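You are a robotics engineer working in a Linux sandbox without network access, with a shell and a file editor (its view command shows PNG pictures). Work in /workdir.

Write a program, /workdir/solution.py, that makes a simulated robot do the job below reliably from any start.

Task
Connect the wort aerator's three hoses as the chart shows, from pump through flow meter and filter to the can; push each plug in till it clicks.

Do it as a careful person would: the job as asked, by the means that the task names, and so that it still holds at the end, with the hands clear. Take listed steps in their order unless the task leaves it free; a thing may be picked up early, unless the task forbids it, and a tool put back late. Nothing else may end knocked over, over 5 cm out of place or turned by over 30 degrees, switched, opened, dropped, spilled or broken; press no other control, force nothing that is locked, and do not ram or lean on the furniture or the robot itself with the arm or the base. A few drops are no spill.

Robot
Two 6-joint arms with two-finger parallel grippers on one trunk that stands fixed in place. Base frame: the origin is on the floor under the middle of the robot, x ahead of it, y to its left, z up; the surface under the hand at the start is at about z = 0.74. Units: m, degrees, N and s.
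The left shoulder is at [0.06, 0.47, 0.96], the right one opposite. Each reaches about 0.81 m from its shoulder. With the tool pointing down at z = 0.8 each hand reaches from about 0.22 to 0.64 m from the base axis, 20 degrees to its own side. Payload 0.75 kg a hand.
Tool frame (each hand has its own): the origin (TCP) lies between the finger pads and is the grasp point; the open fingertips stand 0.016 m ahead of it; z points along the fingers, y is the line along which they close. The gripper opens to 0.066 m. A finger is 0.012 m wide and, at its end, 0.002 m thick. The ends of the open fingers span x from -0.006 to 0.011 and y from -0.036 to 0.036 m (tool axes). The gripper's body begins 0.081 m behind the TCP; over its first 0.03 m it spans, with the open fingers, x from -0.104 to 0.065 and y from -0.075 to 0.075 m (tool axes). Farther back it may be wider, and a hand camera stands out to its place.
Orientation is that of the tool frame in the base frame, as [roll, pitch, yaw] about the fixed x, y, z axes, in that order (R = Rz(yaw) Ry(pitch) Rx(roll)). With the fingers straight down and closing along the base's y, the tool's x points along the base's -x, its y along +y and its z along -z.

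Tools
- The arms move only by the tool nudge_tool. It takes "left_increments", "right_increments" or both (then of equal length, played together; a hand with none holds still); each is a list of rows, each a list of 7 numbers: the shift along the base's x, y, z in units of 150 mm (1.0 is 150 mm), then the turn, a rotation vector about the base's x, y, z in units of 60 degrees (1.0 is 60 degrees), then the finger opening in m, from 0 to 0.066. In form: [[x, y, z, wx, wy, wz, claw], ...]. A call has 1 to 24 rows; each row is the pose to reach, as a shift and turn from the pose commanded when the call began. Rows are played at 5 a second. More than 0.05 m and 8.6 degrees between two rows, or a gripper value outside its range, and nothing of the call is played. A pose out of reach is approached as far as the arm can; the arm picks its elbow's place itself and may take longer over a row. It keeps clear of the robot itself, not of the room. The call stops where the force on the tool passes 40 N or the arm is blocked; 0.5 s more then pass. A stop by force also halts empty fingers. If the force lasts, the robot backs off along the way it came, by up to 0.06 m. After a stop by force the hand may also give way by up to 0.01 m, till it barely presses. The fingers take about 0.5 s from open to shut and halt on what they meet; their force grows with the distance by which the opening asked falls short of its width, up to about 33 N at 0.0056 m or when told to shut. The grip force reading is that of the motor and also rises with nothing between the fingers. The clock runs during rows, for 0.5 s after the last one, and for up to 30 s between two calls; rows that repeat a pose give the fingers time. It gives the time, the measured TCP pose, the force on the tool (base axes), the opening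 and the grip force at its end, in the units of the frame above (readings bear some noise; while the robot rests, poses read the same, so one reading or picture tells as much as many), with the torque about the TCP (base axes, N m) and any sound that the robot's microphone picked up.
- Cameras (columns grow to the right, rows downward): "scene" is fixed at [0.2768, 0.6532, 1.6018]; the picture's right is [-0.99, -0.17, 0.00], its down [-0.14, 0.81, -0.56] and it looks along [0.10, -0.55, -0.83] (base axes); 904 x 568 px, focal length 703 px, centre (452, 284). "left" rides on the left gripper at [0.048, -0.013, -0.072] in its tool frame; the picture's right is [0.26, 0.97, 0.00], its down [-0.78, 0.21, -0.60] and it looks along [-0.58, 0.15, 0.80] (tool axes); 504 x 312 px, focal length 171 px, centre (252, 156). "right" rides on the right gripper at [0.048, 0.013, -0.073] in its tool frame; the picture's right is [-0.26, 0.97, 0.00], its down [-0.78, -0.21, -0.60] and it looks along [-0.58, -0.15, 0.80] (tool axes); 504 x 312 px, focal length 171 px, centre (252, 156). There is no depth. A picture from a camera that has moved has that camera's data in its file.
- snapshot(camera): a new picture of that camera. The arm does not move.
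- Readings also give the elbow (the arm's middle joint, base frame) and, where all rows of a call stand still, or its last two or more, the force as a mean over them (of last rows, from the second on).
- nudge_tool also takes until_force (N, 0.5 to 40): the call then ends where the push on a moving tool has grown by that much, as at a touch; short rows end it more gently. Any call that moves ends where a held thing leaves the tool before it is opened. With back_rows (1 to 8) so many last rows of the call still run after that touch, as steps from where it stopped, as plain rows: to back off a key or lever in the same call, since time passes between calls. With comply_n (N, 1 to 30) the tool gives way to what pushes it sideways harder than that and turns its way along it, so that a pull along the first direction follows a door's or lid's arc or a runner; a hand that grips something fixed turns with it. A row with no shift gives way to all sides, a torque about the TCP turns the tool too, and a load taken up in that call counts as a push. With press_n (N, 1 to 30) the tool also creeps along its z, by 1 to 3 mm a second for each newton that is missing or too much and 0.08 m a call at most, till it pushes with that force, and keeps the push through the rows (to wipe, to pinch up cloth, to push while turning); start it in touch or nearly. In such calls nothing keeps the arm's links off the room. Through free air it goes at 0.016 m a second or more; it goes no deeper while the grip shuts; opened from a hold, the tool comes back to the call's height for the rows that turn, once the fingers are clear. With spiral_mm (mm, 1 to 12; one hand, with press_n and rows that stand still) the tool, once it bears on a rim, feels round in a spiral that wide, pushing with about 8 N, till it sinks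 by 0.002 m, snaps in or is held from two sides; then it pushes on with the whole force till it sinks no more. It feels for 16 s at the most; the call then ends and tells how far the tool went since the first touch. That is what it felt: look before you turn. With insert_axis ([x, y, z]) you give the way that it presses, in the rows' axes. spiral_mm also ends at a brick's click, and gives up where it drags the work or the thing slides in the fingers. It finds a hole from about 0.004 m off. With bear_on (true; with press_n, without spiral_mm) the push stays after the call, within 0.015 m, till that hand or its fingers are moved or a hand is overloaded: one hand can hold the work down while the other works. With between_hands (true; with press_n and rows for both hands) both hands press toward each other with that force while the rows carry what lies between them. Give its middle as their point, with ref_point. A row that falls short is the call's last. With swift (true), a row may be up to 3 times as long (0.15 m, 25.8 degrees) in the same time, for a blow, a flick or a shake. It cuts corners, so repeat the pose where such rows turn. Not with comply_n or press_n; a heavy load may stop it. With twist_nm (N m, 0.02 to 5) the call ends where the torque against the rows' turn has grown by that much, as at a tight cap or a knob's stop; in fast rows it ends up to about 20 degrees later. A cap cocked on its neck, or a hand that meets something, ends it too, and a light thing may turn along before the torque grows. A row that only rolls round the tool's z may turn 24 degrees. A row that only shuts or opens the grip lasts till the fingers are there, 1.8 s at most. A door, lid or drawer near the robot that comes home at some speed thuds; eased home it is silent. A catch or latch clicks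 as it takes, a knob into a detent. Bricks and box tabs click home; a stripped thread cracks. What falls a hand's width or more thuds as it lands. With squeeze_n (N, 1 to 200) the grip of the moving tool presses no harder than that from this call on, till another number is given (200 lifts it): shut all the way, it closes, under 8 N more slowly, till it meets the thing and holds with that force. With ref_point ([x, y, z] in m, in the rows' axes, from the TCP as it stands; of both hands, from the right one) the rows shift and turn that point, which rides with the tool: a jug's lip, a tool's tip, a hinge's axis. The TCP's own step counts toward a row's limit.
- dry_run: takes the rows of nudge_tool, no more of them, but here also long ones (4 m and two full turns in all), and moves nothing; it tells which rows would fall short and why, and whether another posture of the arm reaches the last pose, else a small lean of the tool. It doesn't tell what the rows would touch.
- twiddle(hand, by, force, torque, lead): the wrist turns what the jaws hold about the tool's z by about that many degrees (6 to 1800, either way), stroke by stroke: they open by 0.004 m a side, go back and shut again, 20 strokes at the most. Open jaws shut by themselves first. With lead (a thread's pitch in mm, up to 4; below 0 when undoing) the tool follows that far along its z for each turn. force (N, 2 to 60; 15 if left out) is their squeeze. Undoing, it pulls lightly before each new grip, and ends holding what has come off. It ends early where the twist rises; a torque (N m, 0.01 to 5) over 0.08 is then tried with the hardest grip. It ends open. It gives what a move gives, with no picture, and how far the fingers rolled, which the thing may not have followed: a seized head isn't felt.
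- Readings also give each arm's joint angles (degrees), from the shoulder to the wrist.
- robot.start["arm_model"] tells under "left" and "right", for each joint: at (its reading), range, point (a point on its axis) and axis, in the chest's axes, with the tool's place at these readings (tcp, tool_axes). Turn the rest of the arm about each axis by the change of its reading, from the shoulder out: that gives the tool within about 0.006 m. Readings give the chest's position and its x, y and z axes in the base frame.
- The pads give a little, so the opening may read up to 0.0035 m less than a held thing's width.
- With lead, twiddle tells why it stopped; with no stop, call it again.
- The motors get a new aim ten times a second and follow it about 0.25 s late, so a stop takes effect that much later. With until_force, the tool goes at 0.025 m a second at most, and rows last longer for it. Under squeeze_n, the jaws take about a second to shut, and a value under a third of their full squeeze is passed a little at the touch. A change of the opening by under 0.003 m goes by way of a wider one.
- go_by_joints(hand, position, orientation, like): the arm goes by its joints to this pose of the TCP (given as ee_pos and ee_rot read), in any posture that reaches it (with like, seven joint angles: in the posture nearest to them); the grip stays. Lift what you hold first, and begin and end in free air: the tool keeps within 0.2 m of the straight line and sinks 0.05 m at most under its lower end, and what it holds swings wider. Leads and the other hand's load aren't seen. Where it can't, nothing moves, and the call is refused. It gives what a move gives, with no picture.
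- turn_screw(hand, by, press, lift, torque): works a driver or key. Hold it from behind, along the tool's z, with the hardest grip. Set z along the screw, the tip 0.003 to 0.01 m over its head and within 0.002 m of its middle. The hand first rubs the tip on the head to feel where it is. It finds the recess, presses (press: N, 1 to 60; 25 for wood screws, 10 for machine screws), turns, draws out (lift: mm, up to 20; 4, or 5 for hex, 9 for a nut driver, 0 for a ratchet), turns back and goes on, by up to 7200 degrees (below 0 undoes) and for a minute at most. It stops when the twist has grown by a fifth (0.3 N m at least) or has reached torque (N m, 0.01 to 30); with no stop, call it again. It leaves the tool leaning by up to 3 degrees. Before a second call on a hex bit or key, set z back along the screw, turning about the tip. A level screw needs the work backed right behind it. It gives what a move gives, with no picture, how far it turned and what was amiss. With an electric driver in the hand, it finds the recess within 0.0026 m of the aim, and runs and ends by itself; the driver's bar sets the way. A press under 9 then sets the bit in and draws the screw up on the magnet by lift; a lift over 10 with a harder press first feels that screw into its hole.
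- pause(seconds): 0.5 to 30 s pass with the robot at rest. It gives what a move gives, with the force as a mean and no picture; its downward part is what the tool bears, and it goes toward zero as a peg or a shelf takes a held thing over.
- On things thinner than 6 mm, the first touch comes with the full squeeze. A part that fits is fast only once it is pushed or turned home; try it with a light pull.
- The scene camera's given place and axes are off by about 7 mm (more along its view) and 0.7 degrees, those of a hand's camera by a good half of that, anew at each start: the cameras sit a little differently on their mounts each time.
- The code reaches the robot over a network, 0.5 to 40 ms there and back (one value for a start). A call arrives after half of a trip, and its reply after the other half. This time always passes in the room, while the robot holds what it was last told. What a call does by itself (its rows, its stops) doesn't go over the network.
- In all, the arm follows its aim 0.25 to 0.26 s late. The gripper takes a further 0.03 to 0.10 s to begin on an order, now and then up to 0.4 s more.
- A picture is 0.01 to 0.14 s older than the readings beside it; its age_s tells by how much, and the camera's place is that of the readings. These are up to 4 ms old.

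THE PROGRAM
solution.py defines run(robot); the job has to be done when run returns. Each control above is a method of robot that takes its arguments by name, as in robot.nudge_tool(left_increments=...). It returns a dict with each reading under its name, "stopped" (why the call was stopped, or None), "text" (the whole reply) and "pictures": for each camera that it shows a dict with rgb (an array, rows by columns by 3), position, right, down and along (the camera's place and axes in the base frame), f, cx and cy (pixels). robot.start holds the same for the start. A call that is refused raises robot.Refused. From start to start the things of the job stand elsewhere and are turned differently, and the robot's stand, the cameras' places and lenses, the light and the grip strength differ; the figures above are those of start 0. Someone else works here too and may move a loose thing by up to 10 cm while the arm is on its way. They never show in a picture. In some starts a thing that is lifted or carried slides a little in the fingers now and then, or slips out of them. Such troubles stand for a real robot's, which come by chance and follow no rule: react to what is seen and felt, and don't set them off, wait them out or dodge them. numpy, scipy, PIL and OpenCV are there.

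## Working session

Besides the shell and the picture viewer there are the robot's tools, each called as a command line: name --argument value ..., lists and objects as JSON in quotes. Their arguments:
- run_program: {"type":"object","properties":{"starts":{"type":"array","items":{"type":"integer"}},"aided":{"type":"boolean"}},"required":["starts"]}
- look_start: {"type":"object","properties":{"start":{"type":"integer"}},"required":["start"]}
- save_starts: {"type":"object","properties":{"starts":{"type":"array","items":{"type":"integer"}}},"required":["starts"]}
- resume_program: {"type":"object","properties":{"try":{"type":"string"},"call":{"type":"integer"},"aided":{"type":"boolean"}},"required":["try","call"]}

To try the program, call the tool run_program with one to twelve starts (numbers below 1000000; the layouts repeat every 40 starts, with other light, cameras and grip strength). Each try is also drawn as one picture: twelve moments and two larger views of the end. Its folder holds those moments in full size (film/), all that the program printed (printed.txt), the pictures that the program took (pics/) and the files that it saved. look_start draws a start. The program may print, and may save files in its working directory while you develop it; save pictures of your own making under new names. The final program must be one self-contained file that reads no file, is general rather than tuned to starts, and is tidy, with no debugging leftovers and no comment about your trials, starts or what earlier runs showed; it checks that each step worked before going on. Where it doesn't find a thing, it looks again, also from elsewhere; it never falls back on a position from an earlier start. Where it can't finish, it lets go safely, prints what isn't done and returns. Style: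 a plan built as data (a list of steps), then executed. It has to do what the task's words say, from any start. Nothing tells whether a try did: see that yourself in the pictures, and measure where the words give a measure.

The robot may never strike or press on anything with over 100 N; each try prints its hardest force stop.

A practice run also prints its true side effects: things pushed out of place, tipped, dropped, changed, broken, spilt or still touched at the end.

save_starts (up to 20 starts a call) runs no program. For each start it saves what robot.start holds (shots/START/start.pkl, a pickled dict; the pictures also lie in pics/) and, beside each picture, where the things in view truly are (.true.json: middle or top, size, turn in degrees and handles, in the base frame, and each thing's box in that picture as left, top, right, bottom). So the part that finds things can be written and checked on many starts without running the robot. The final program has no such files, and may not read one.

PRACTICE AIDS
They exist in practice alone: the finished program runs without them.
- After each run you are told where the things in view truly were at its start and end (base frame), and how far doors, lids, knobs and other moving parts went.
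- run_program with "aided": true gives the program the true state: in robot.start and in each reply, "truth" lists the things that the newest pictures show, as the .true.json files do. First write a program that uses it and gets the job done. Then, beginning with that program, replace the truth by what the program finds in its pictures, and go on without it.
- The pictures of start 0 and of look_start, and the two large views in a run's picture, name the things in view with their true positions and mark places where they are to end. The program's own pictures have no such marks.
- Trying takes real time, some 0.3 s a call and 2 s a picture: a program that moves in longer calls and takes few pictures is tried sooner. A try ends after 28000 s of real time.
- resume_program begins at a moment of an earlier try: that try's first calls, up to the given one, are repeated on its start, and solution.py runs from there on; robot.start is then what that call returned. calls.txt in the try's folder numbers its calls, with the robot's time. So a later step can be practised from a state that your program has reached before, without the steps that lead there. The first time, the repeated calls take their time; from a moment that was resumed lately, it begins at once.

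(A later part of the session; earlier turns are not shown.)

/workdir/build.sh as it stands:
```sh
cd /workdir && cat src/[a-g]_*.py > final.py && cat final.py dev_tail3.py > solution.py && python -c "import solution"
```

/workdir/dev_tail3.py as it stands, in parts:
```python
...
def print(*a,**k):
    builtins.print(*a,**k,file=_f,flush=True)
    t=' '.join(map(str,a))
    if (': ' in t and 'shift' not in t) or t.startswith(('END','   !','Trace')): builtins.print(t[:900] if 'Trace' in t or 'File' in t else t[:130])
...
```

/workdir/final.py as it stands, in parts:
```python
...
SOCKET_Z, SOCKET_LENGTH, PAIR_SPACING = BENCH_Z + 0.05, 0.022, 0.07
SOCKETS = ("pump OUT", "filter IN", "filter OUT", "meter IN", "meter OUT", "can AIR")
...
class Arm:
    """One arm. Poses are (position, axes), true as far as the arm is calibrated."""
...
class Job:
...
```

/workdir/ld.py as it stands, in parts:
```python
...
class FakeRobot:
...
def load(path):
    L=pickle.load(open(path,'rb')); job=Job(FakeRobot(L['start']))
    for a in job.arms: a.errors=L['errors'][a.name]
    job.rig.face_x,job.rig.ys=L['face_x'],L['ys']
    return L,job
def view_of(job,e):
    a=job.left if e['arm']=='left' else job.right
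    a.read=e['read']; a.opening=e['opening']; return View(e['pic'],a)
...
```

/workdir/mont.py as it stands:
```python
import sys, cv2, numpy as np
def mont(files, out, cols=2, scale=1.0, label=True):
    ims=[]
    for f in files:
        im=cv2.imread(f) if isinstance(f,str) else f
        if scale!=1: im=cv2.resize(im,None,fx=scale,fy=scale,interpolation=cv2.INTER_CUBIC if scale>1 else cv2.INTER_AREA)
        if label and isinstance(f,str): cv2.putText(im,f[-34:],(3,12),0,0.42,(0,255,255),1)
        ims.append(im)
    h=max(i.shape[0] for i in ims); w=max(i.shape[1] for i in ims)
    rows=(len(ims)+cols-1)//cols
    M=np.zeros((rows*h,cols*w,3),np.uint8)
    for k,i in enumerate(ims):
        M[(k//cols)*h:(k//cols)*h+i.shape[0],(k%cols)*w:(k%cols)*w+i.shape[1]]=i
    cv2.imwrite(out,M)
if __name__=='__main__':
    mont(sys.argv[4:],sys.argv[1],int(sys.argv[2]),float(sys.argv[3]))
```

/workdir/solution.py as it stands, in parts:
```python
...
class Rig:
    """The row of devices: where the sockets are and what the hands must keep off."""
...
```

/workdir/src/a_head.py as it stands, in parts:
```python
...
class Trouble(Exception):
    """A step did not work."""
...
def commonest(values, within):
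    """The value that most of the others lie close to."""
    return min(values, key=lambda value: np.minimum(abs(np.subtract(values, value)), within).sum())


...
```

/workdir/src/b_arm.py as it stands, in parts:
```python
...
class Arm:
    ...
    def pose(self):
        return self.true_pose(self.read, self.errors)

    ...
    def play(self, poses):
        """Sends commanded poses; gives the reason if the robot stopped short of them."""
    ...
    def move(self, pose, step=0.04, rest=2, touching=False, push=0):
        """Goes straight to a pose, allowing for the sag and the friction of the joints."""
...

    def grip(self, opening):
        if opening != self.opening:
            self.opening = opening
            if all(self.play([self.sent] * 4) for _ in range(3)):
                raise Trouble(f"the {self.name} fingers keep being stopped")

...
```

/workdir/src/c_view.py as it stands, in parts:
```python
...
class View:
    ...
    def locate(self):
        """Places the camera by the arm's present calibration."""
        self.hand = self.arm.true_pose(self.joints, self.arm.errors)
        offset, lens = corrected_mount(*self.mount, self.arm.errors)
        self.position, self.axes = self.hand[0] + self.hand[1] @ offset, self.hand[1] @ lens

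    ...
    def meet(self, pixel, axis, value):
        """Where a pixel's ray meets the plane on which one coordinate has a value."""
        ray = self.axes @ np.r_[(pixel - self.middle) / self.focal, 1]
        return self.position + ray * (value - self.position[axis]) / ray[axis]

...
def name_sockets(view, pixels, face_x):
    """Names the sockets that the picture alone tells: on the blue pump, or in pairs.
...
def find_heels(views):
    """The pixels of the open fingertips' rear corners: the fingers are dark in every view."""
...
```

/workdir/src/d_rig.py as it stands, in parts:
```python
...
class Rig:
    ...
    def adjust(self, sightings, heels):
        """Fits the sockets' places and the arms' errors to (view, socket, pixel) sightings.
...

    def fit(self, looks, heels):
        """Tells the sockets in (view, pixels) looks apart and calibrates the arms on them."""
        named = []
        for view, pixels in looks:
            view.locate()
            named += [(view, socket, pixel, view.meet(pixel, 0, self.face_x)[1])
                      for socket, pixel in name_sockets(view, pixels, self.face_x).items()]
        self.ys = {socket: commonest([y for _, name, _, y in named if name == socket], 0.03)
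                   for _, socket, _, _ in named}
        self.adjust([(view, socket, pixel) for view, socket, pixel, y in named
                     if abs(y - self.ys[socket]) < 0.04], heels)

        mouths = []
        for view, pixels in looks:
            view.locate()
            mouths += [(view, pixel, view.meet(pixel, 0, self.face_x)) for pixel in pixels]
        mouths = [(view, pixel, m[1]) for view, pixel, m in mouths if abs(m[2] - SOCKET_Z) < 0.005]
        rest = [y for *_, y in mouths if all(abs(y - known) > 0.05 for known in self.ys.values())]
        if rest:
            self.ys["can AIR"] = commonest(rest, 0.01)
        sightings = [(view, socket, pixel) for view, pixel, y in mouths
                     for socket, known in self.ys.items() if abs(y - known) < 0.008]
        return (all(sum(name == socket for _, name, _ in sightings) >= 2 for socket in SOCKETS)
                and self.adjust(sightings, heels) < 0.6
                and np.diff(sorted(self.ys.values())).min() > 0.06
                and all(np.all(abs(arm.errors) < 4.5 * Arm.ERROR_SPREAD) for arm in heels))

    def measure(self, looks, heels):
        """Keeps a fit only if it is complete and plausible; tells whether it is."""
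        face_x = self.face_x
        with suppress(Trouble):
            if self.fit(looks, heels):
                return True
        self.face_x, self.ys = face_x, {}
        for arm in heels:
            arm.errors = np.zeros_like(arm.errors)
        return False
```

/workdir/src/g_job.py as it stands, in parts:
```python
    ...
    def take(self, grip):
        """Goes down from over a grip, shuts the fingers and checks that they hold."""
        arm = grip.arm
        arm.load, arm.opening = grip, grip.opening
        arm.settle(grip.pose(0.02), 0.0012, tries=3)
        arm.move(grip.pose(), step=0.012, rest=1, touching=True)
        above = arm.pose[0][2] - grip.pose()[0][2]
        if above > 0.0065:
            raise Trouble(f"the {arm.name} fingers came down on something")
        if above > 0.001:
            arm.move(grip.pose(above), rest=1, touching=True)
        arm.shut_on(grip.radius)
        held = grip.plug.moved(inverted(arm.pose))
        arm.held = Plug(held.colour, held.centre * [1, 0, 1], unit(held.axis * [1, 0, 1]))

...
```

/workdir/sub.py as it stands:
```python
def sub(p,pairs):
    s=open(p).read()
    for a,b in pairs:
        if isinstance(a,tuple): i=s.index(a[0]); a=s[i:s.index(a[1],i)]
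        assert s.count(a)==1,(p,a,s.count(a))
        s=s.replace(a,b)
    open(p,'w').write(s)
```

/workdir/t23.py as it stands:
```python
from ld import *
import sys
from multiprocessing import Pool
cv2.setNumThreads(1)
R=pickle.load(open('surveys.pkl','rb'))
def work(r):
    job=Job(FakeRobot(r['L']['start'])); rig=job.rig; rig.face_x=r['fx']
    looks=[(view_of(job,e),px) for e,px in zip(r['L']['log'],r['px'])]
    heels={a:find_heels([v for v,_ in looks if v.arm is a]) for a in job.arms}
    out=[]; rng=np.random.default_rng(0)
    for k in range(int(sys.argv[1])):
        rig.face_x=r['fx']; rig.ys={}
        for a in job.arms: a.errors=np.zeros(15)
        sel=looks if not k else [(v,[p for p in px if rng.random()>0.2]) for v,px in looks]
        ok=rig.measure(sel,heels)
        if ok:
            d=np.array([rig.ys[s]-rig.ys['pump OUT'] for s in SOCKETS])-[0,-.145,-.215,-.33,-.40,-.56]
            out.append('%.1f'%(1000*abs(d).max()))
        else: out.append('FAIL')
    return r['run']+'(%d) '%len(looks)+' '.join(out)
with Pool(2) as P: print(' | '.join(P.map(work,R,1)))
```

```bash
cd /workdir && cat > t24.py <<'EOF'
from ld import *
import sys
R=pickle.load(open('surveys.pkl','rb'))
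for r in R:
    if r['run'] not in sys.argv[1:]: continue
    job=Job(FakeRobot(r['L']['start'])); rig=job.rig; rig.face_x=r['fx']
    looks=[(view_of(job,e),px) for e,px in zip(r['L']['log'],r['px'])]
    heels={a:find_heels([v for v,_ in looks if v.arm is a]) for a in job.arms}
    print(r['run'],'fx %.3f'%r['fx'],'online %.4f'%r['L']['face_x'],np.array([r['L']['ys'][s] for s in SOCKETS]))
    print('  ',[(v.arm.name[0],len(px),{k[0]+k.split()[1][0]:round(float(v.meet(p,0,rig.face_x)[1]),3) for k,p in name_sockets(v,px,rig.face_x).items()}) for v,px in looks])
    try: print('  ',rig.fit(looks,heels),rig.face_x,{k:round(float(y),4) for k,y in rig.ys.items()},[abs(a.errors/Arm.ERROR_SPREAD).max() for a in job.arms])
    except Trouble as t: print('  ',t)
EOF
python t24.py 021_start14 024_start14 027_start23 028_start61 026_start19
```

```text
021_start14 fx 0.495 online 0.5181 [ 0.2684  0.1233  0.053  -0.0619 -0.1319 -0.2919]
   [('l', 5, {'pO': 0.271, 'fI': 0.143, 'fO': 0.08, 'mI': -0.024, 'mO': -0.088}), ('r', 5, {'mI': -0.079, 'mO': -0.146, 'fI': 0.096, 'fO': 0.03}), ('r', 4, {'mI': -0.105, 'mO': -0.166}), ('r', 2, {}), ('r', 3, {'mI': -0.033, 'mO': -0.121}), ('r', 2, {}), ('r', 4, {'fI': 0.067, 'fO': 0.009}), ('l', 4, {'pO': 0.26, 'mI': -0.031, 'mO': -0.095}), ('l', 2, {'pO': 0.246}), ('l', 4, {'fI': 0.124, 'fO': 0.064}), ('l', 4, {'fI': 0.114, 'fO': 0.054}), ('l', 4, {})]
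   too few sockets are in sight
024_start14 fx 0.494 online 0.5180 [ 0.2685  0.1236  0.0533 -0.0616 -0.1316 -0.2916]
   [('l', 5, {'pO': 0.271, 'fI': 0.143, 'fO': 0.08, 'mI': -0.024, 'mO': -0.088}), ('r', 5, {'mI': -0.079, 'mO': -0.146, 'fI': 0.096, 'fO': 0.031}), ('r', 4, {'mI': -0.104, 'mO': -0.166}), ('r', 2, {}), ('r', 2, {}), ('r', 2, {}), ('r', 4, {'fI': 0.067, 'fO': 0.009}), ('l', 4, {'pO': 0.26, 'mI': -0.031, 'mO': -0.095}), ('l', 2, {'pO': 0.246}), ('l', 4, {'fI': 0.124, 'fO': 0.064}), ('l', 4, {'fI': 0.114, 'fO': 0.054}), ('l', 4, {})]
   too few sockets are in sight
026_start19 fx 0.547 online 0.5637 [ 0.2197  0.0745  0.0046 -0.1103 -0.1806 -0.3404]
   [('l', 5, {'pO': 0.231, 'mI': -0.078, 'mO': -0.14, 'fI': 0.091, 'fO': 0.026}), ('r', 6, {'pO': 0.156, 'fI': 0.037, 'fO': -0.025, 'mI': -0.13, 'mO': -0.198}), ('r', 4, {}), ('r', 2, {}), ('r', 2, {}), ('r', 2, {'mI': -0.13, 'mO': -0.198}), ('r', 3, {'mI': -0.128, 'mO': -0.197}), ('l', 3, {'pO': 0.232}), ('l', 3, {'pO': 0.225, 'fI': 0.089, 'fO': 0.029}), ('l', 2, {'pO': 0.231}), ('l', 2, {'fI': 0.083, 'fO': 0.016}), ('l', 4, {'pO': 0.225, 'fI': 0.081, 'fO': 0.015})]
   True 0.5653216787221513 {'pump OUT': 0.2225, 'meter IN': -0.1128, 'meter OUT': -0.1832, 'filter IN': 0.0776, 'filter OUT': 0.0078, 'can AIR': -0.3431} [np.float64(1.3766595428334982), np.float64(1.4189549309016602)]
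027_start23 fx 0.556 online 0.5675 [ 0.3694  0.2245  0.1545  0.0394 -0.0304 -0.1903]
   [('l', 6, {'pO': 0.368, 'fI': 0.226, 'fO': 0.157, 'mI': 0.041, 'mO': -0.031}), ('r', 5, {'fI': 0.179, 'fO': 0.116}), ('r', 3, {}), ('r', 2, {}), ('r', 2, {}), ('r', 2, {'mI': 0.021, 'mO': -0.05}), ('r', 4, {'mI': 0.022, 'mO': -0.048}), ('l', 3, {'pO': 0.37}), ('l', 1, {'pO': 0.364}), ('l', 2, {}), ('l', 2, {'fI': 0.223, 'fO': 0.154}), ('l', 3, {'fI': 0.224, 'fO': 0.156})]
   too few sockets are in sight
028_start61 fx 0.543 online 0.5574 [ 0.3165  0.172   0.1019 -0.0133 -0.0834 -0.2435]
   [('l', 5, {'pO': 0.302, 'mI': -0.022, 'mO': -0.09, 'fI': 0.159, 'fO': 0.09}), ('r', 4, {'fI': 0.121, 'fO': 0.063}), ('r', 2, {}), ('r', 1, {}), ('r', 2, {}), ('r', 2, {'mI': -0.032, 'mO': -0.099}), ('r', 3, {'mI': -0.028, 'mO': -0.096}), ('l', 3, {'pO': 0.311}), ('l', 2, {'pO': 0.308}), ('l', 3, {'pO': 0.326}), ('l', 2, {'fI': 0.164, 'fO': 0.097}), ('l', 4, {'pO': 0.308, 'fI': 0.167, 'fO': 0.099})]
   too few sockets are in sight
```

```bash
cd /workdir && python - <<'EOF'
from sub import sub
sub('src/d_rig.py',[('commonest([y for _, name, _, y in named if name == socket], 0.03)','commonest([y for _, name, _, y in named if name == socket], 0.09)'),('abs(y - self.ys[socket]) < 0.04]','abs(y - self.ys[socket]) < 0.09]')])
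EOF
export OMP_NUM_THREADS=1 OPENBLAS_NUM_THREADS=1; python t23.py 3; python - <<'EOF'
import pickle,numpy as np
R=pickle.load(open('/workdir/surveys.pkl','rb'))
print([(r['run'][4:],sum(len(p) for e,p in zip(r['L']['log'],r['px']) if e['arm']=='left'),sum(len(p) for e,p in zip(r['L']['log'],r['px']) if e['arm']=='right')) for r in R])
EOF
```

```text
020_start0(12) 0.2 0.2 FAIL | 021_start1(12) 0.5 0.4 0.4 | 021_start10(12) 0.3 FAIL 0.6 | 021_start14(12) 2.2 10.4 FAIL | 021_start3(12) 0.5 0.4 0.4 | 021_start4(12) 1.2 FAIL FAIL | 021_start6(12) 0.2 0.2 0.2 | 021_start7(12) 0.1 0.1 FAIL | 021_start9(12) 0.6 FAIL FAIL | 024_start1(12) 0.1 0.2 0.2 | 024_start10(12) 1.0 1.3 1.3 | 024_start14(12) 0.2 0.3 0.5 | 024_start6(12) 0.4 0.3 0.8 | 024_start9(12) 0.8 1.0 0.8 | 025_start11(12) 1.2 1.1 FAIL | 025_start12(12) 0.9 0.6 FAIL | 025_start13(12) 0.7 0.4 FAIL | 025_start2(12) 0.1 0.3 0.2 | 025_start5(12) 0.4 0.7 0.2 | 025_start8(12) 0.7 FAIL 0.4 | 026_start15(12) 0.9 FAIL FAIL | 026_start16(12) 0.6 0.4 0.6 | 026_start17(12) 0.4 0.6 FAIL | 026_start18(12) 0.6 FAIL FAIL | 026_start19(12) 0.4 FAIL 0.5 | 026_start45(12) 0.4 FAIL FAIL | 026_start46(12) 0.3 0.2 0.4 | 026_start51(12) 0.8 0.8 FAIL | 027_start20(12) 0.2 0.6 FAIL | 027_start21(12) 0.4 0.7 0.3 | 027_start22(12) 0.5 0.8 1.1 | 027_start23(12) 0.3 FAIL FAIL | 027_start24(12) 0.6 0.6 FAIL | 028_start44(12) 0.5 FAIL 0.2 | 028_start60(12) 0.5 0.3 0.4 | 028_start61(12) 0.5 FAIL FAIL | 028_start63(12) 1.0 FAIL FAIL | 031_start40(12) 0.3 0.3 0.2 | 031_start41(12) 0.5 0.5 0.8 | 031_start42(12) 0.5 0.8 FAIL | 031_start43(12) 0.5 FAIL 0.8 | 031_start47(12) 0.4 FAIL 0.3 | 031_start48(12) 0.8 FAIL FAIL | 031_start49(12) 0.3 0.3 0.2 | 031_start84(12) 1.3 FAIL FAIL
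[('start0', 22, 22), ('start1', 23, 24), ('start10', 18, 20), ('start14', 23, 20), ('start3', 19, 19), ('start4', 14, 22), ('start6', 24, 23), ('start7', 18, 18), ('start9', 21, 19), ('start1', 23, 25), ('start10', 18, 20), ('start14', 23, 19), ('start6', 24, 23), ('start9', 21, 19), ('start11', 23, 18), ('start12', 17, 22), ('start13', 21, 21), ('start2', 21, 21), ('start5', 21, 17), ('start8', 21, 18), ('start15', 22, 20), ('start16', 20, 23), ('start17', 14, 21), ('start18', 22, 18), ('start19', 19, 19), ('start45', 18, 20), ('start46', 24, 23), ('start51', 20, 20), ('start20', 23, 23), ('start21', 19, 20), ('start22', 23, 23), ('start23', 17, 18), ('start24', 22, 20), ('start44', 17, 19), ('start60', 22, 19), ('start61', 19, 14), ('start63', 23, 18), ('start40', 21, 23), ('start41', 18, 22), ('start42', 23, 18), ('start43', 19, 17), ('start47', 17, 16), ('start48', 23, 18), ('start49', 23, 20), ('start84', 16, 19)]
```

```bash
cd /workdir && python - <<'EOF'
from sub import sub
sub('src/d_rig.py',[(('    def fit(self','    def measure'),'''    def first_sightings(self, looks):
        """Places the sockets that single pictures can name; gives the sightings that agree."""
        named = []
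        for view, pixels in looks:
            view.locate()
            named += [(view, socket, pixel, view.meet(pixel, 0, self.face_x)[1])
                      for socket, pixel in name_sockets(view, pixels, self.face_x).items()]
        self.ys = {socket: commonest([y for _, name, _, y in named if name == socket], 0.09)
                   for _, socket, _, _ in named}
        return [(view, socket, pixel) for view, socket, pixel, y in named
                if abs(y - self.ys[socket]) < 0.09]

    def all_sightings(self, looks, within):
        """Sightings of the sockets by their places. The one left over is the can's."""
        mouths = []
        for view, pixels in looks:
            view.locate()
            mouths += [(view, pixel, view.meet(pixel, 0, self.face_x)) for pixel in pixels]
        mouths = [(view, pixel, m[1]) for view, pixel, m in mouths if abs(m[2] - SOCKET_Z) < within]
        rest = [y for *_, y in mouths if all(abs(y - known) > 0.05 for known in self.ys.values())]
        if rest:
            self.ys.setdefault("can AIR", commonest(rest, 0.01))
        sightings = [(view, socket, pixel) for view, pixel, y in mouths
                     for socket, known in self.ys.items() if abs(y - known) < 1.6 * within]
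        if any(sum(name == socket for _, name, _ in sightings) < 2 for socket in SOCKETS):
            raise Trouble("a socket is not in sight")
        return sightings

'''),
('''        """Keeps a fit only if it is complete and plausible; tells whether it is."""
        face_x = self.face_x
        with suppress(Trouble):
            if self.fit(looks, heels):
                return True
''','''        """Tells the sockets in (view, pixels) looks apart and calibrates the arms on them.

        The result is kept only if it is complete and plausible.
        """
        face_x = self.face_x
        with suppress(Trouble):
            self.adjust(self.first_sightings(looks), heels)
            self.adjust(self.all_sightings(looks, 0.01), heels)
            if (self.adjust(self.all_sightings(looks, 0.005), heels) < 0.6
                    and np.diff(sorted(self.ys.values())).min() > 0.06
                    and all(np.all(abs(arm.errors) < 4.5 * Arm.ERROR_SPREAD) for arm in heels)):
                return True
''')])
EOF
export OMP_NUM_THREADS=1 OPENBLAS_NUM_THREADS=1; python t23.py 3 | sed 's/_start/:/g; s/(12)//g'; python - <<'EOF'
import pickle,numpy as np
np.set_printoptions(precision=1,suppress=True,linewidth=170)
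for run,t0,t1 in(('031_start49',286,318),('031_start48',68,75),('031_start41',158,166)):
    d=pickle.load(open('/workdir/runs/'+run+'/log.pkl','rb')); print(run)
    for c in d['calls']:
        if t0<c['t']<t1 and c['load']: print('%.1f'%c['t'],c['F'],'w%.1f'%(1000*c['w']),1000*(c['pose'][0]-c['load'][0]),c['heard'],(c['stopped'] or '')[:40])
EOF
python t5.py 031_start49:? 031_start48:? 031_start41:?
```

```text
020:0 0.2 0.2 FAIL | 021:1 0.5 0.4 0.4 | 021:10 0.3 FAIL 0.6 | 021:14 2.2 FAIL FAIL | 021:3 0.5 0.4 0.4 | 021:4 1.2 FAIL FAIL | 021:6 0.2 0.2 0.2 | 021:7 0.1 0.1 FAIL | 021:9 0.6 FAIL FAIL | 024:1 0.1 0.2 0.2 | 024:10 1.0 1.3 1.3 | 024:14 0.2 0.3 0.5 | 024:6 0.4 0.3 0.8 | 024:9 0.8 1.0 0.8 | 025:11 1.2 1.2 FAIL | 025:12 0.9 0.6 FAIL | 025:13 0.7 0.4 FAIL | 025:2 0.1 0.3 0.2 | 025:5 0.4 0.7 0.2 | 025:8 0.7 FAIL 0.4 | 026:15 0.9 FAIL FAIL | 026:16 0.6 0.4 0.6 | 026:17 0.4 0.6 FAIL | 026:18 0.6 FAIL FAIL | 026:19 0.4 FAIL 0.5 | 026:45 0.4 FAIL FAIL | 026:46 0.3 0.2 0.4 | 026:51 0.8 0.8 FAIL | 027:20 0.2 0.6 FAIL | 027:21 0.4 0.7 0.3 | 027:22 0.5 0.8 1.1 | 027:23 0.3 FAIL FAIL | 027:24 0.6 0.6 FAIL | 028:44 0.5 FAIL 0.2 | 028:60 0.5 0.3 0.4 | 028:61 0.5 FAIL FAIL | 028:63 1.0 FAIL FAIL | 031:40 0.3 0.3 0.2 | 031:41 0.5 0.5 0.8 | 031:42 0.5 0.8 FAIL | 031:43 0.5 FAIL 0.8 | 031:47 0.4 FAIL 0.3 | 031:48 0.8 FAIL FAIL | 031:49 0.3 0.3 0.2 | 031:84 1.3 FAIL FAIL
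031_start49
286.6 [2.7, 5.6, 0.6] w39.8 [ 4.3 -1.5 15.7] None 
287.6 [-4.1, -14.4, 2.1] w39.8 [ 4.2  3.7 24.3] None 
288.5 [0.9, 4.3, 1.2] w39.8 [ 3.3  0.7 17.5] None 
289.8 [0.2, 0.7, 3.6] w39.8 [0.2 1.5 5.3] None 
290.7 [-4.3, -12.4, 1.5] w39.8 [0.6 1.7 9.5] None 
292.2 [-0.7, 1.9, 2.5] w0.0 [ 1.8  3.7 12.5] None 
293.7 [-2.1, -7.4, 2.4] w30.0 [ 2.3  3.1 11.9] None 
311.0 [5.1, 15.1, -4.9] w40.1 [ 3.6 -0.6 18. ] None 
311.9 [6.5, 15.7, -5.4] w40.1 [ 3.9  0.1 19.1] None 
313.4 [-4.3, -12.3, 3.4] w40.1 [ 0.9 -0.6  3.6] None 
314.4 [-2.1, -7.3, 0.2] w40.1 [1.2 1.1 6.4] None 
315.9 [-0.4, -3.3, 4.1] w12.6 [1.3 2.1 8.9] None 
317.1 [2.5, 5.1, 0.9] w0.1 [10.4  3.7 20.5] None stopped in row 4 (right hand): the held 
031_start48
70.3 [-7.1, 3.3, 2.0] w26.0 [-1.6 -1.2 20. ] None 
71.2 [7.5, -5.5, -4.9] w26.0 [-3.6  1.1 18.5] None 
72.2 [7.1, -4.9, -4.2] w26.0 [-2.6  1.4 18.6] None 
73.7 [-10.6, 2.5, 10.2] w26.0 [ 3.9 -5.4 10.5] None 
031_start41
161.3 [3.7, 4.2, 1.6] w25.9 [-4.  -6.3 17.3] None 
162.5 [11.0, 16.1, -4.2] w25.9 [-5.1 -5.6 16.7] None 
163.4 [9.0, 14.0, -5.7] w25.9 [-5.9 -4.3 17.8] None 
164.9 [-9.8, -15.3, 3.3] w25.9 [-1.2  3.5  7.8] None 
031_start49 12l 13r 14l 15lhov 16lgat 17lgap 18r 19rhov 20rgat 21rgap 22r 23rhov 24rgat 25rgap 26l 27lhov 28lgat 29lgap 30l 31lhov 32lgat 33lgap 34r 35rhov 36r 37rhov 38r 39rhov 40rgat 41rgap 42lgap 43rgap 44rgap 45lgap 46lgap 47rgap
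031_start48 12l 13r 14l 15lhov 16l 17lhov 18l 19l 20lhov 21lgat 22lgat 23lgap 24r 25rhov 26rgat 27rgap 28r 29rhov 30rgat 31rgap 32l 33l 34lhov 35lgat 36lgap 37l 38lhov 39lgat 40lgat 41lgap 42r 43rhov 44rgat 45rgap 46lgap 47rgap 48rgap 49lgap 50lgap 51rgap
031_start41 12l 13r 14l 15lhov 16lgat 17lgap 18r 19rhov 20rgat 21rgap 22r 23r 24rhov 25r 26r 27rhov 28r 29r 30r 31rhov 32rgat 33rgap 34l 35lhov 36lgat 37lgap 38l 39lhov 40lgat 41lgap 42r 43rhov 44rgat 45rgap 46lgap 47rgap 48rgap 49lgap 50lgap 51rgap
```

```bash
cd /workdir && python - <<'EOF'
from sub import sub
sub('src/g_job.py',[('''        if above > 0.001:
            arm.move(grip.pose(above), rest=1, touching=True)
''','''        if above > 0.001:
            arm.ease_off(above * Z)
''')])
sub('src/b_arm.py',[('''    def grip(self, opening):
''','''    def ease_off(self, shift):
        """Draws the command back from what the hand presses on; friction keeps the hand there."""
        self.play([(self.sent[0] + shift, self.sent[1])] * 2)

    def grip(self, opening):
''')])
EOF
sh build.sh; cat >> solution.py <<'EOF'

_m=Rig.measure
def _measure(self,looks,heels):
    if len(looks)<=16 and not hasattr(self,'forced') and looks[0][0].arm.robot.start['left_ee_pos'][0]*1e4%2<1: self.forced=1; print('FORCED: second survey'); return False
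    r=_m(self,looks,heels); print('survey',len(looks),r); return r
Rig.measure=_measure
EOF
python -c "import solution"
```

```text
(no output)
```

run_program --starts '[47,49,87,50,52,53,54,55]'

```text
start 47: the program ran to its end; ended at 382 s after 236 calls; force stops 0; side effects: none; picture: runs/032_start47/film.png
truly, at the start (base frame, m): yellow hose middle [0.395, 0.206, 0.744]; hose plug middle [0.429, 0.466, 0.748], turned 174.0 degrees; hose plug middle [0.384, -0.055, 0.748], turned -4.0 degrees; red hose middle [0.517, 0.009, 0.746]; hose plug middle [0.549, 0.267, 0.748], turned 178.0 degrees; hose plug middle [0.525, -0.251, 0.748], turned 4.0 degrees; blue hose middle [0.491, 0.104, 0.744]; hose plug middle [0.456, 0.363, 0.748], turned -170.0 degrees; hose plug middle [0.551, -0.15, 0.748], turned 9.0 degrees
truly, at the end (base frame, m): yellow hose middle [0.447, -0.013, 0.768]; hose plug middle [0.556, 0.155, 0.79], turned -80.0 degrees; red hose middle [0.432, 0.098, 0.761]; hose plug middle [0.556, 0.225, 0.79], turned 85.0 degrees; hose plug middle [0.556, -0.03, 0.79], turned 92.0 degrees; blue hose middle [0.446, 0.204, 0.762]; hose plug middle [0.556, 0.37, 0.79], turned 89.0 degrees; hose plug middle [0.556, 0.04, 0.789], turned -118.0 degrees
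plug into can AIR: the right fingers came down on something
END t=382 6 snaps 6 pics 47 cpu 31

start 49: the program ran to its end; ended at 370 s after 232 calls; force stops 0; side effects: none; picture: runs/032_start49/film.png
truly, at the start (base frame, m): yellow hose middle [0.279, 0.25, 0.744]; hose plug middle [0.338, 0.504, 0.748], turned 171.0 degrees; hose plug middle [0.261, -0.009, 0.748], turned 177.0 degrees; red hose middle [0.391, 0.122, 0.744]; hose plug middle [0.394, 0.384, 0.748], turned -178.0 degrees; hose plug middle [0.412, -0.139, 0.748], turned 2.0 degrees; blue hose middle [0.31, 0.047, 0.744]; hose plug middle [0.383, 0.293, 0.748], turned -23.0 degrees; hose plug middle [0.309, -0.211, 0.748], turned -178.0 degrees
truly, at the end (base frame, m): yellow hose middle [0.348, -0.015, 0.768]; hose plug middle [0.456, 0.155, 0.79], turned -73.0 degrees; hose plug middle [0.456, -0.19, 0.79], turned -91.0 degrees; red hose middle [0.345, 0.206, 0.765]; hose plug middle [0.456, 0.37, 0.79], turned 90.0 degrees; hose plug middle [0.456, 0.04, 0.79], turned 106.0 degrees; blue hose middle [0.333, 0.093, 0.76]; hose plug middle [0.456, 0.225, 0.79], turned -89.0 degrees; hose plug middle [0.456, -0.03, 0.79], turned -166.0 degrees
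  held:  [-10.    0.    6.2] pitch 6.8
END t=370 6 snaps 6 pics 45 cpu 30

start 87: the program ran to its end; ended at 388 s after 241 calls; force stops 0; side effects: none; picture: runs/032_start87/film.png
truly, at the start (base frame, m): yellow hose middle [0.395, 0.206, 0.744]; hose plug middle [0.429, 0.466, 0.748], turned 174.0 degrees; hose plug middle [0.384, -0.055, 0.748], turned -4.0 degrees; red hose middle [0.517, 0.009, 0.746]; hose plug middle [0.549, 0.267, 0.748], turned 178.0 degrees; hose plug middle [0.525, -0.251, 0.748], turned 4.0 degrees; blue hose middle [0.491, 0.104, 0.744]; hose plug middle [0.456, 0.363, 0.748], turned -170.0 degrees; hose plug middle [0.551, -0.15, 0.748], turned 9.0 degrees
truly, at the end (base frame, m): yellow hose middle [0.448, -0.015, 0.769]; hose plug middle [0.556, 0.155, 0.79], turned 74.0 degrees; hose plug middle [0.556, -0.19, 0.79], turned -87.0 degrees; red hose middle [0.432, 0.097, 0.762]; hose plug middle [0.556, 0.225, 0.79], turned 88.0 degrees; hose plug middle [0.556, -0.03, 0.79], turned 92.0 degrees; blue hose middle [0.445, 0.206, 0.762]; hose plug middle [0.556, 0.37, 0.79], turned 88.0 degrees; hose plug middle [0.556, 0.04, 0.789], turned -109.0 degrees
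FORCED: second survey
END t=388 6 snaps 6 pics 52 cpu 35

start 50: the program ran to its end; ended at 414 s after 265 calls; force stops 0; side effects: none; picture: runs/032_start50/film.png
truly, at the start (base frame, m): yellow hose middle [0.233, -0.072, 0.744]; hose plug middle [0.247, 0.19, 0.748], turned 179.0 degrees; hose plug middle [0.243, -0.333, 0.748], turned 1.0 degrees; red hose middle [0.429, 0.035, 0.744]; hose plug middle [0.467, 0.294, 0.748], turned 174.0 degrees; hose plug middle [0.413, -0.226, 0.748], turned -5.0 degrees; blue hose middle [0.36, -0.077, 0.744]; hose plug middle [0.417, 0.178, 0.748], turned 169.0 degrees; hose plug middle [0.325, -0.337, 0.748], turned -10.0 degrees
truly, at the end (base frame, m): yellow hose middle [0.348, -0.165, 0.768]; hose plug middle [0.456, 0.005, 0.79], turned -76.0 degrees; hose plug middle [0.456, -0.34, 0.79], turned -91.0 degrees; red hose middle [0.344, 0.056, 0.766]; hose plug middle [0.456, 0.22, 0.79], turned 90.0 degrees; hose plug middle [0.456, -0.11, 0.79], turned 97.0 degrees; blue hose middle [0.333, -0.056, 0.76]; hose plug middle [0.456, 0.075, 0.79], turned -45.0 degrees; hose plug middle [0.456, -0.18, 0.79], turned 95.0 degrees
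  held:  [-4.2 -0.3  4. ] pitch 4.5
END t=414 6 snaps 6 pics 47 cpu 34

start 52: the program ran to its end; ended at 402 s after 247 calls; force stops 0; side effects: none; picture: runs/032_start52/film.png
truly, at the start (base frame, m): yellow hose middle [0.463, 0.118, 0.746]; hose plug middle [0.435, 0.378, 0.748], turned -177.0 degrees; hose plug middle [0.502, -0.14, 0.748], turned -2.0 degrees; red hose middle [0.361, 0.17, 0.744]; hose plug middle [0.35, 0.431, 0.748], turned -176.0 degrees; hose plug middle [0.395, -0.09, 0.748], turned 6.0 degrees; blue hose middle [0.47, -0.043, 0.744]; hose plug middle [0.481, 0.216, 0.748], turned -174.0 degrees; hose plug middle [0.488, -0.302, 0.748], turned 2.0 degrees
truly, at the end (base frame, m): yellow hose middle [0.444, 0.157, 0.766]; hose plug middle [0.556, 0.32, 0.79], turned 89.0 degrees; hose plug middle [0.556, -0.01, 0.79], turned -91.0 degrees; red hose middle [0.447, -0.065, 0.769]; hose plug middle [0.556, 0.105, 0.79], turned 86.0 degrees; hose plug middle [0.555, -0.24, 0.79], turned 95.0 degrees; blue hose middle [0.433, 0.045, 0.76]; hose plug middle [0.556, 0.175, 0.79], turned -83.0 degrees; hose plug middle [0.556, -0.08, 0.79], turned 104.0 degrees
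FORCED: second survey
END t=402 6 snaps 6 pics 53 cpu 35

start 53: the program ran to its end; ended at 381 s after 236 calls; force stops 0; side effects: none; picture: runs/032_start53/film.png
truly, at the start (base frame, m): yellow hose middle [0.323, 0.091, 0.744]; hose plug middle [0.351, 0.351, 0.748], turned 176.0 degrees; hose plug middle [0.318, -0.171, 0.748], turned -3.0 degrees; red hose middle [0.493, 0.003, 0.744]; hose plug middle [0.446, 0.26, 0.748], turned -168.0 degrees; hose plug middle [0.563, -0.25, 0.748], turned 14.0 degrees; blue hose middle [0.378, -0.003, 0.744]; hose plug middle [0.397, 0.258, 0.748], turned 178.0 degrees; hose plug middle [0.381, -0.265, 0.748], turned -1.0 degrees
truly, at the end (base frame, m): yellow hose middle [0.448, -0.167, 0.767]; hose plug middle [0.556, 0.005, 0.79], turned -81.0 degrees; hose plug middle [0.556, -0.34, 0.79], turned 91.0 degrees; red hose middle [0.446, 0.056, 0.762]; hose plug middle [0.556, 0.22, 0.79], turned 92.0 degrees; hose plug middle [0.556, -0.11, 0.79], turned -94.0 degrees; blue hose middle [0.432, -0.053, 0.762]; hose plug middle [0.556, 0.075, 0.79], turned -83.0 degrees; hose plug middle [0.556, -0.18, 0.79], turned 91.0 degrees; funnel lid middle [0.405, 0.65, 0.752], turned -90.0 degrees
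END t=381 6 snaps 6 pics 48 cpu 30

start 54: the program ran to its end; ended at 385 s after 241 calls; force stops 0; side effects: none; picture: runs/032_start54/film.png
truly, at the start (base frame, m): yellow hose middle [0.288, 0.039, 0.744]; hose plug middle [0.294, 0.3, 0.748], turned -180.0 degrees; hose plug middle [0.304, -0.223, 0.748], turned 2.0 degrees; red hose middle [0.385, -0.038, 0.744]; hose plug middle [0.396, 0.223, 0.748], turned 179.0 degrees; hose plug middle [0.395, -0.3, 0.748], turned 1.0 degrees; blue hose middle [0.484, -0.118, 0.744]; hose plug middle [0.448, 0.142, 0.748], turned -170.0 degrees; hose plug middle [0.542, -0.373, 0.748], turned 11.0 degrees; hose chart middle [0.728, 0.124, 0.898], turned -91.0 degrees
truly, at the end (base frame, m): yellow hose middle [0.397, -0.115, 0.77]; hose plug middle [0.506, 0.055, 0.79], turned 90.0 degrees; hose plug middle [0.506, -0.29, 0.79], turned -70.0 degrees; red hose middle [0.382, -0.006, 0.761]; hose plug middle [0.506, 0.125, 0.79], turned -89.0 degrees; hose plug middle [0.506, -0.13, 0.79], turned 94.0 degrees; blue hose middle [0.395, 0.106, 0.766]; hose plug middle [0.506, 0.27, 0.79], turned 85.0 degrees; hose plug middle [0.506, -0.06, 0.79], turned -95.0 degrees
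END t=385 6 snaps 6 pics 45 cpu 31

start 55: the program ran to its end; ended at 388 s after 235 calls; force stops 0; side effects: none; picture: runs/032_start55/film.png
truly, at the start (base frame, m): yellow hose middle [0.367, 0.17, 0.744]; hose plug middle [0.422, 0.425, 0.748], turned 170.0 degrees; hose plug middle [0.335, -0.09, 0.748], turned -9.0 degrees; red hose middle [0.54, 0.015, 0.744]; hose plug middle [0.557, 0.276, 0.748], turned 178.0 degrees; hose plug middle [0.544, -0.247, 0.748], turned -1.0 degrees; blue hose middle [0.47, -0.016, 0.744]; hose plug middle [0.49, 0.245, 0.748], turned 177.0 degrees; hose plug middle [0.473, -0.278, 0.748], turned -2.0 degrees
truly, at the end (base frame, m): yellow hose middle [0.448, -0.065, 0.768]; hose plug middle [0.556, 0.105, 0.789], turned 84.0 degrees; hose plug middle [0.556, -0.24, 0.79], turned -101.0 degrees; red hose middle [0.445, 0.157, 0.766]; hose plug middle [0.556, 0.32, 0.79], turned 89.0 degrees; hose plug middle [0.556, -0.01, 0.79], turned -100.0 degrees; blue hose middle [0.433, 0.044, 0.76]; hose plug middle [0.556, 0.175, 0.79], turned 89.0 degrees; hose plug middle [0.556, -0.08, 0.79], turned 97.0 degrees
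END t=388 6 snaps 6 pics 52 cpu 34
```

View /workdir/runs/032_start47/film.png

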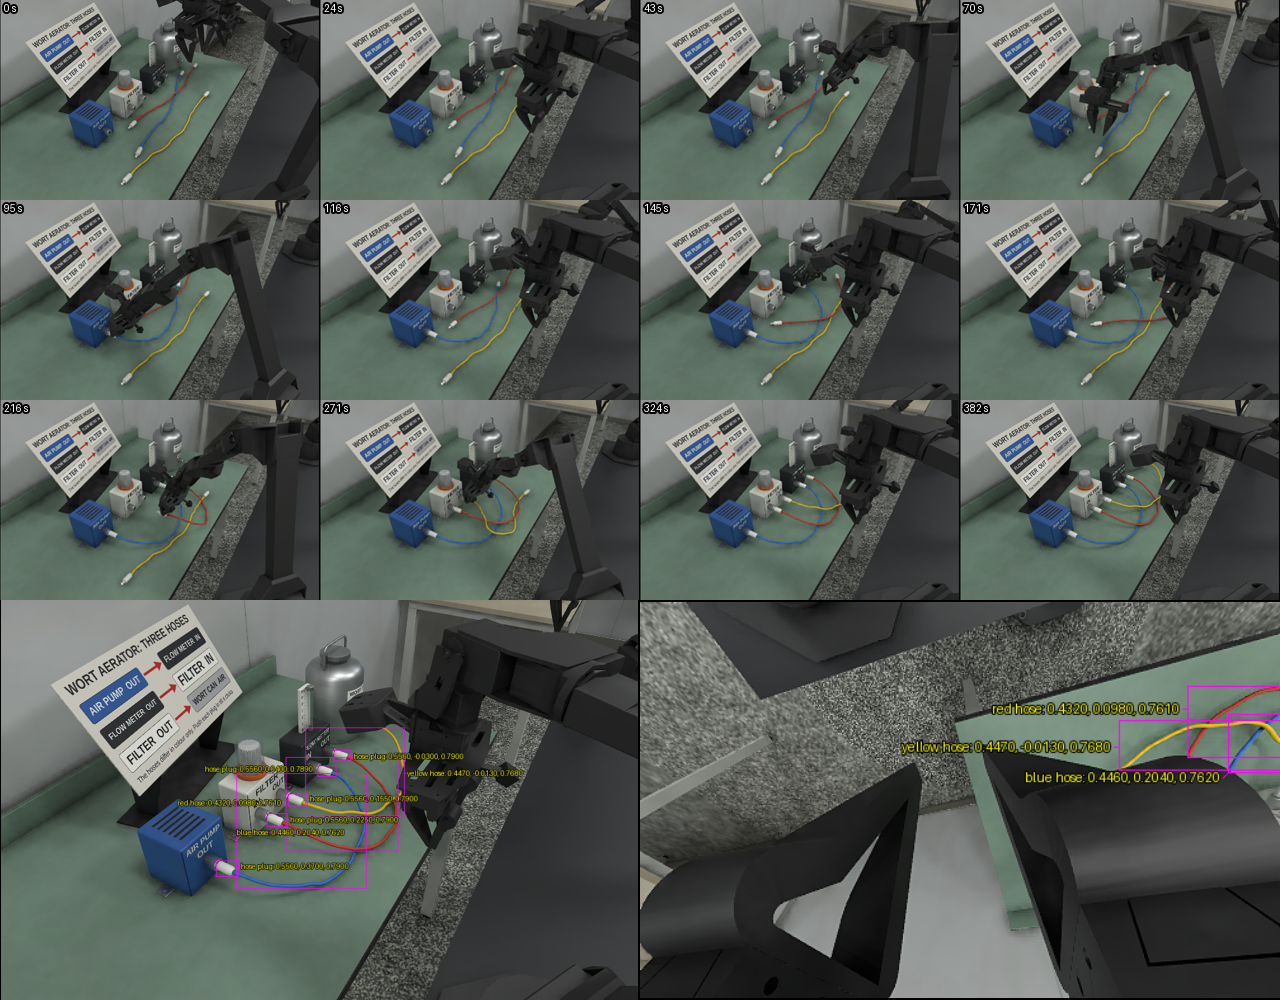

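```bash
cd /workdir && grep -B3 -A4 "held: " runs/032_start49/dev.txt runs/032_start50/dev.txt | cut -d- -f2- | cut -c1-200; grep -h "^survey" runs/032*/dev.txt | tr '\n' ';'; echo; python - <<'EOF'
import re,glob,numpy as np
for pat in ('031','032'):
    t=''.join(open(p).read() for p in glob.glob(f'/workdir/runs/{pat}*/dev.txt') if '031_start47' not in p)
    z=np.array([np.array(m.split(),float) for m in re.findall(r'off \[([^\]]*)\] w (?:1[2-5]|[0-5])\.',t)])
    print(pat,len(z),np.percentile(z[:,2],[0,10,50,90,100]).round(1),'presses',len(re.findall('press t',t)),'missed',len(re.findall(r'press t=\d+ False',t)))
EOF
```

```text
  gap -0.0
can AIR yellow t=274
  take t=296 right r8 [-216.  -411.9] h-74 t32 r-12 o43 off [0.9 1.4 3.8] w 14.5
10.    0.    6.2] pitch 6.8
  press t=313 False [] [-11.8   0.8  -1.3] [-11.9   1.4  -2. ] [-11.7   3.1  -1.7]
  held [ 0.4 -0.3  0.8] pitch -0.2
  press t=328 True ['snap'] [-10.3  -1.3  -0.5] [-6.6 -1.3 -1.6] [-4.  -1.2 -2.1] [-2.6 -0.6 -2.9] [ 1.4 -0.8 -1.9] [ 1.4 -1.  -2. ]
  gap 0.6
-
survey 12 True
pump OUT red t=56
  take t=73 left r8 [ 1.5 70.7] h51 t32 r-18 o36 off [-0.3 -0.6  5.2] w 14.5
4.2 -0.3  4. ] pitch 4.5
  press t=95 True ['snap'] [-11.   -0.1   0. ] [-8.  -1.8 -0.4] [-4.3 -1.6 -0. ] [-1.9 -1.2 -1.1] [ 2.2 -0.6 -1. ] [ 2.1 -0.7 -1.3]
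  gap -0.1
meter IN red t=100
  take t=118 right r8 [ -47.6 -421.3] h-82 t32 r6 o30 off [ 0.7 -0.7  3.2] w 14.6
survey 12 True;survey 12 True;survey 12 True;survey 20 True;survey 12 True;survey 12 True;survey 12 False;survey 20 True;survey 20 True;
031 49 [-0.1  0.7  2.1  4.1 12.5] presses 45 missed 3
032 50 [-0.3  0.9  1.7  3.9  8.5] presses 52 missed 4
```

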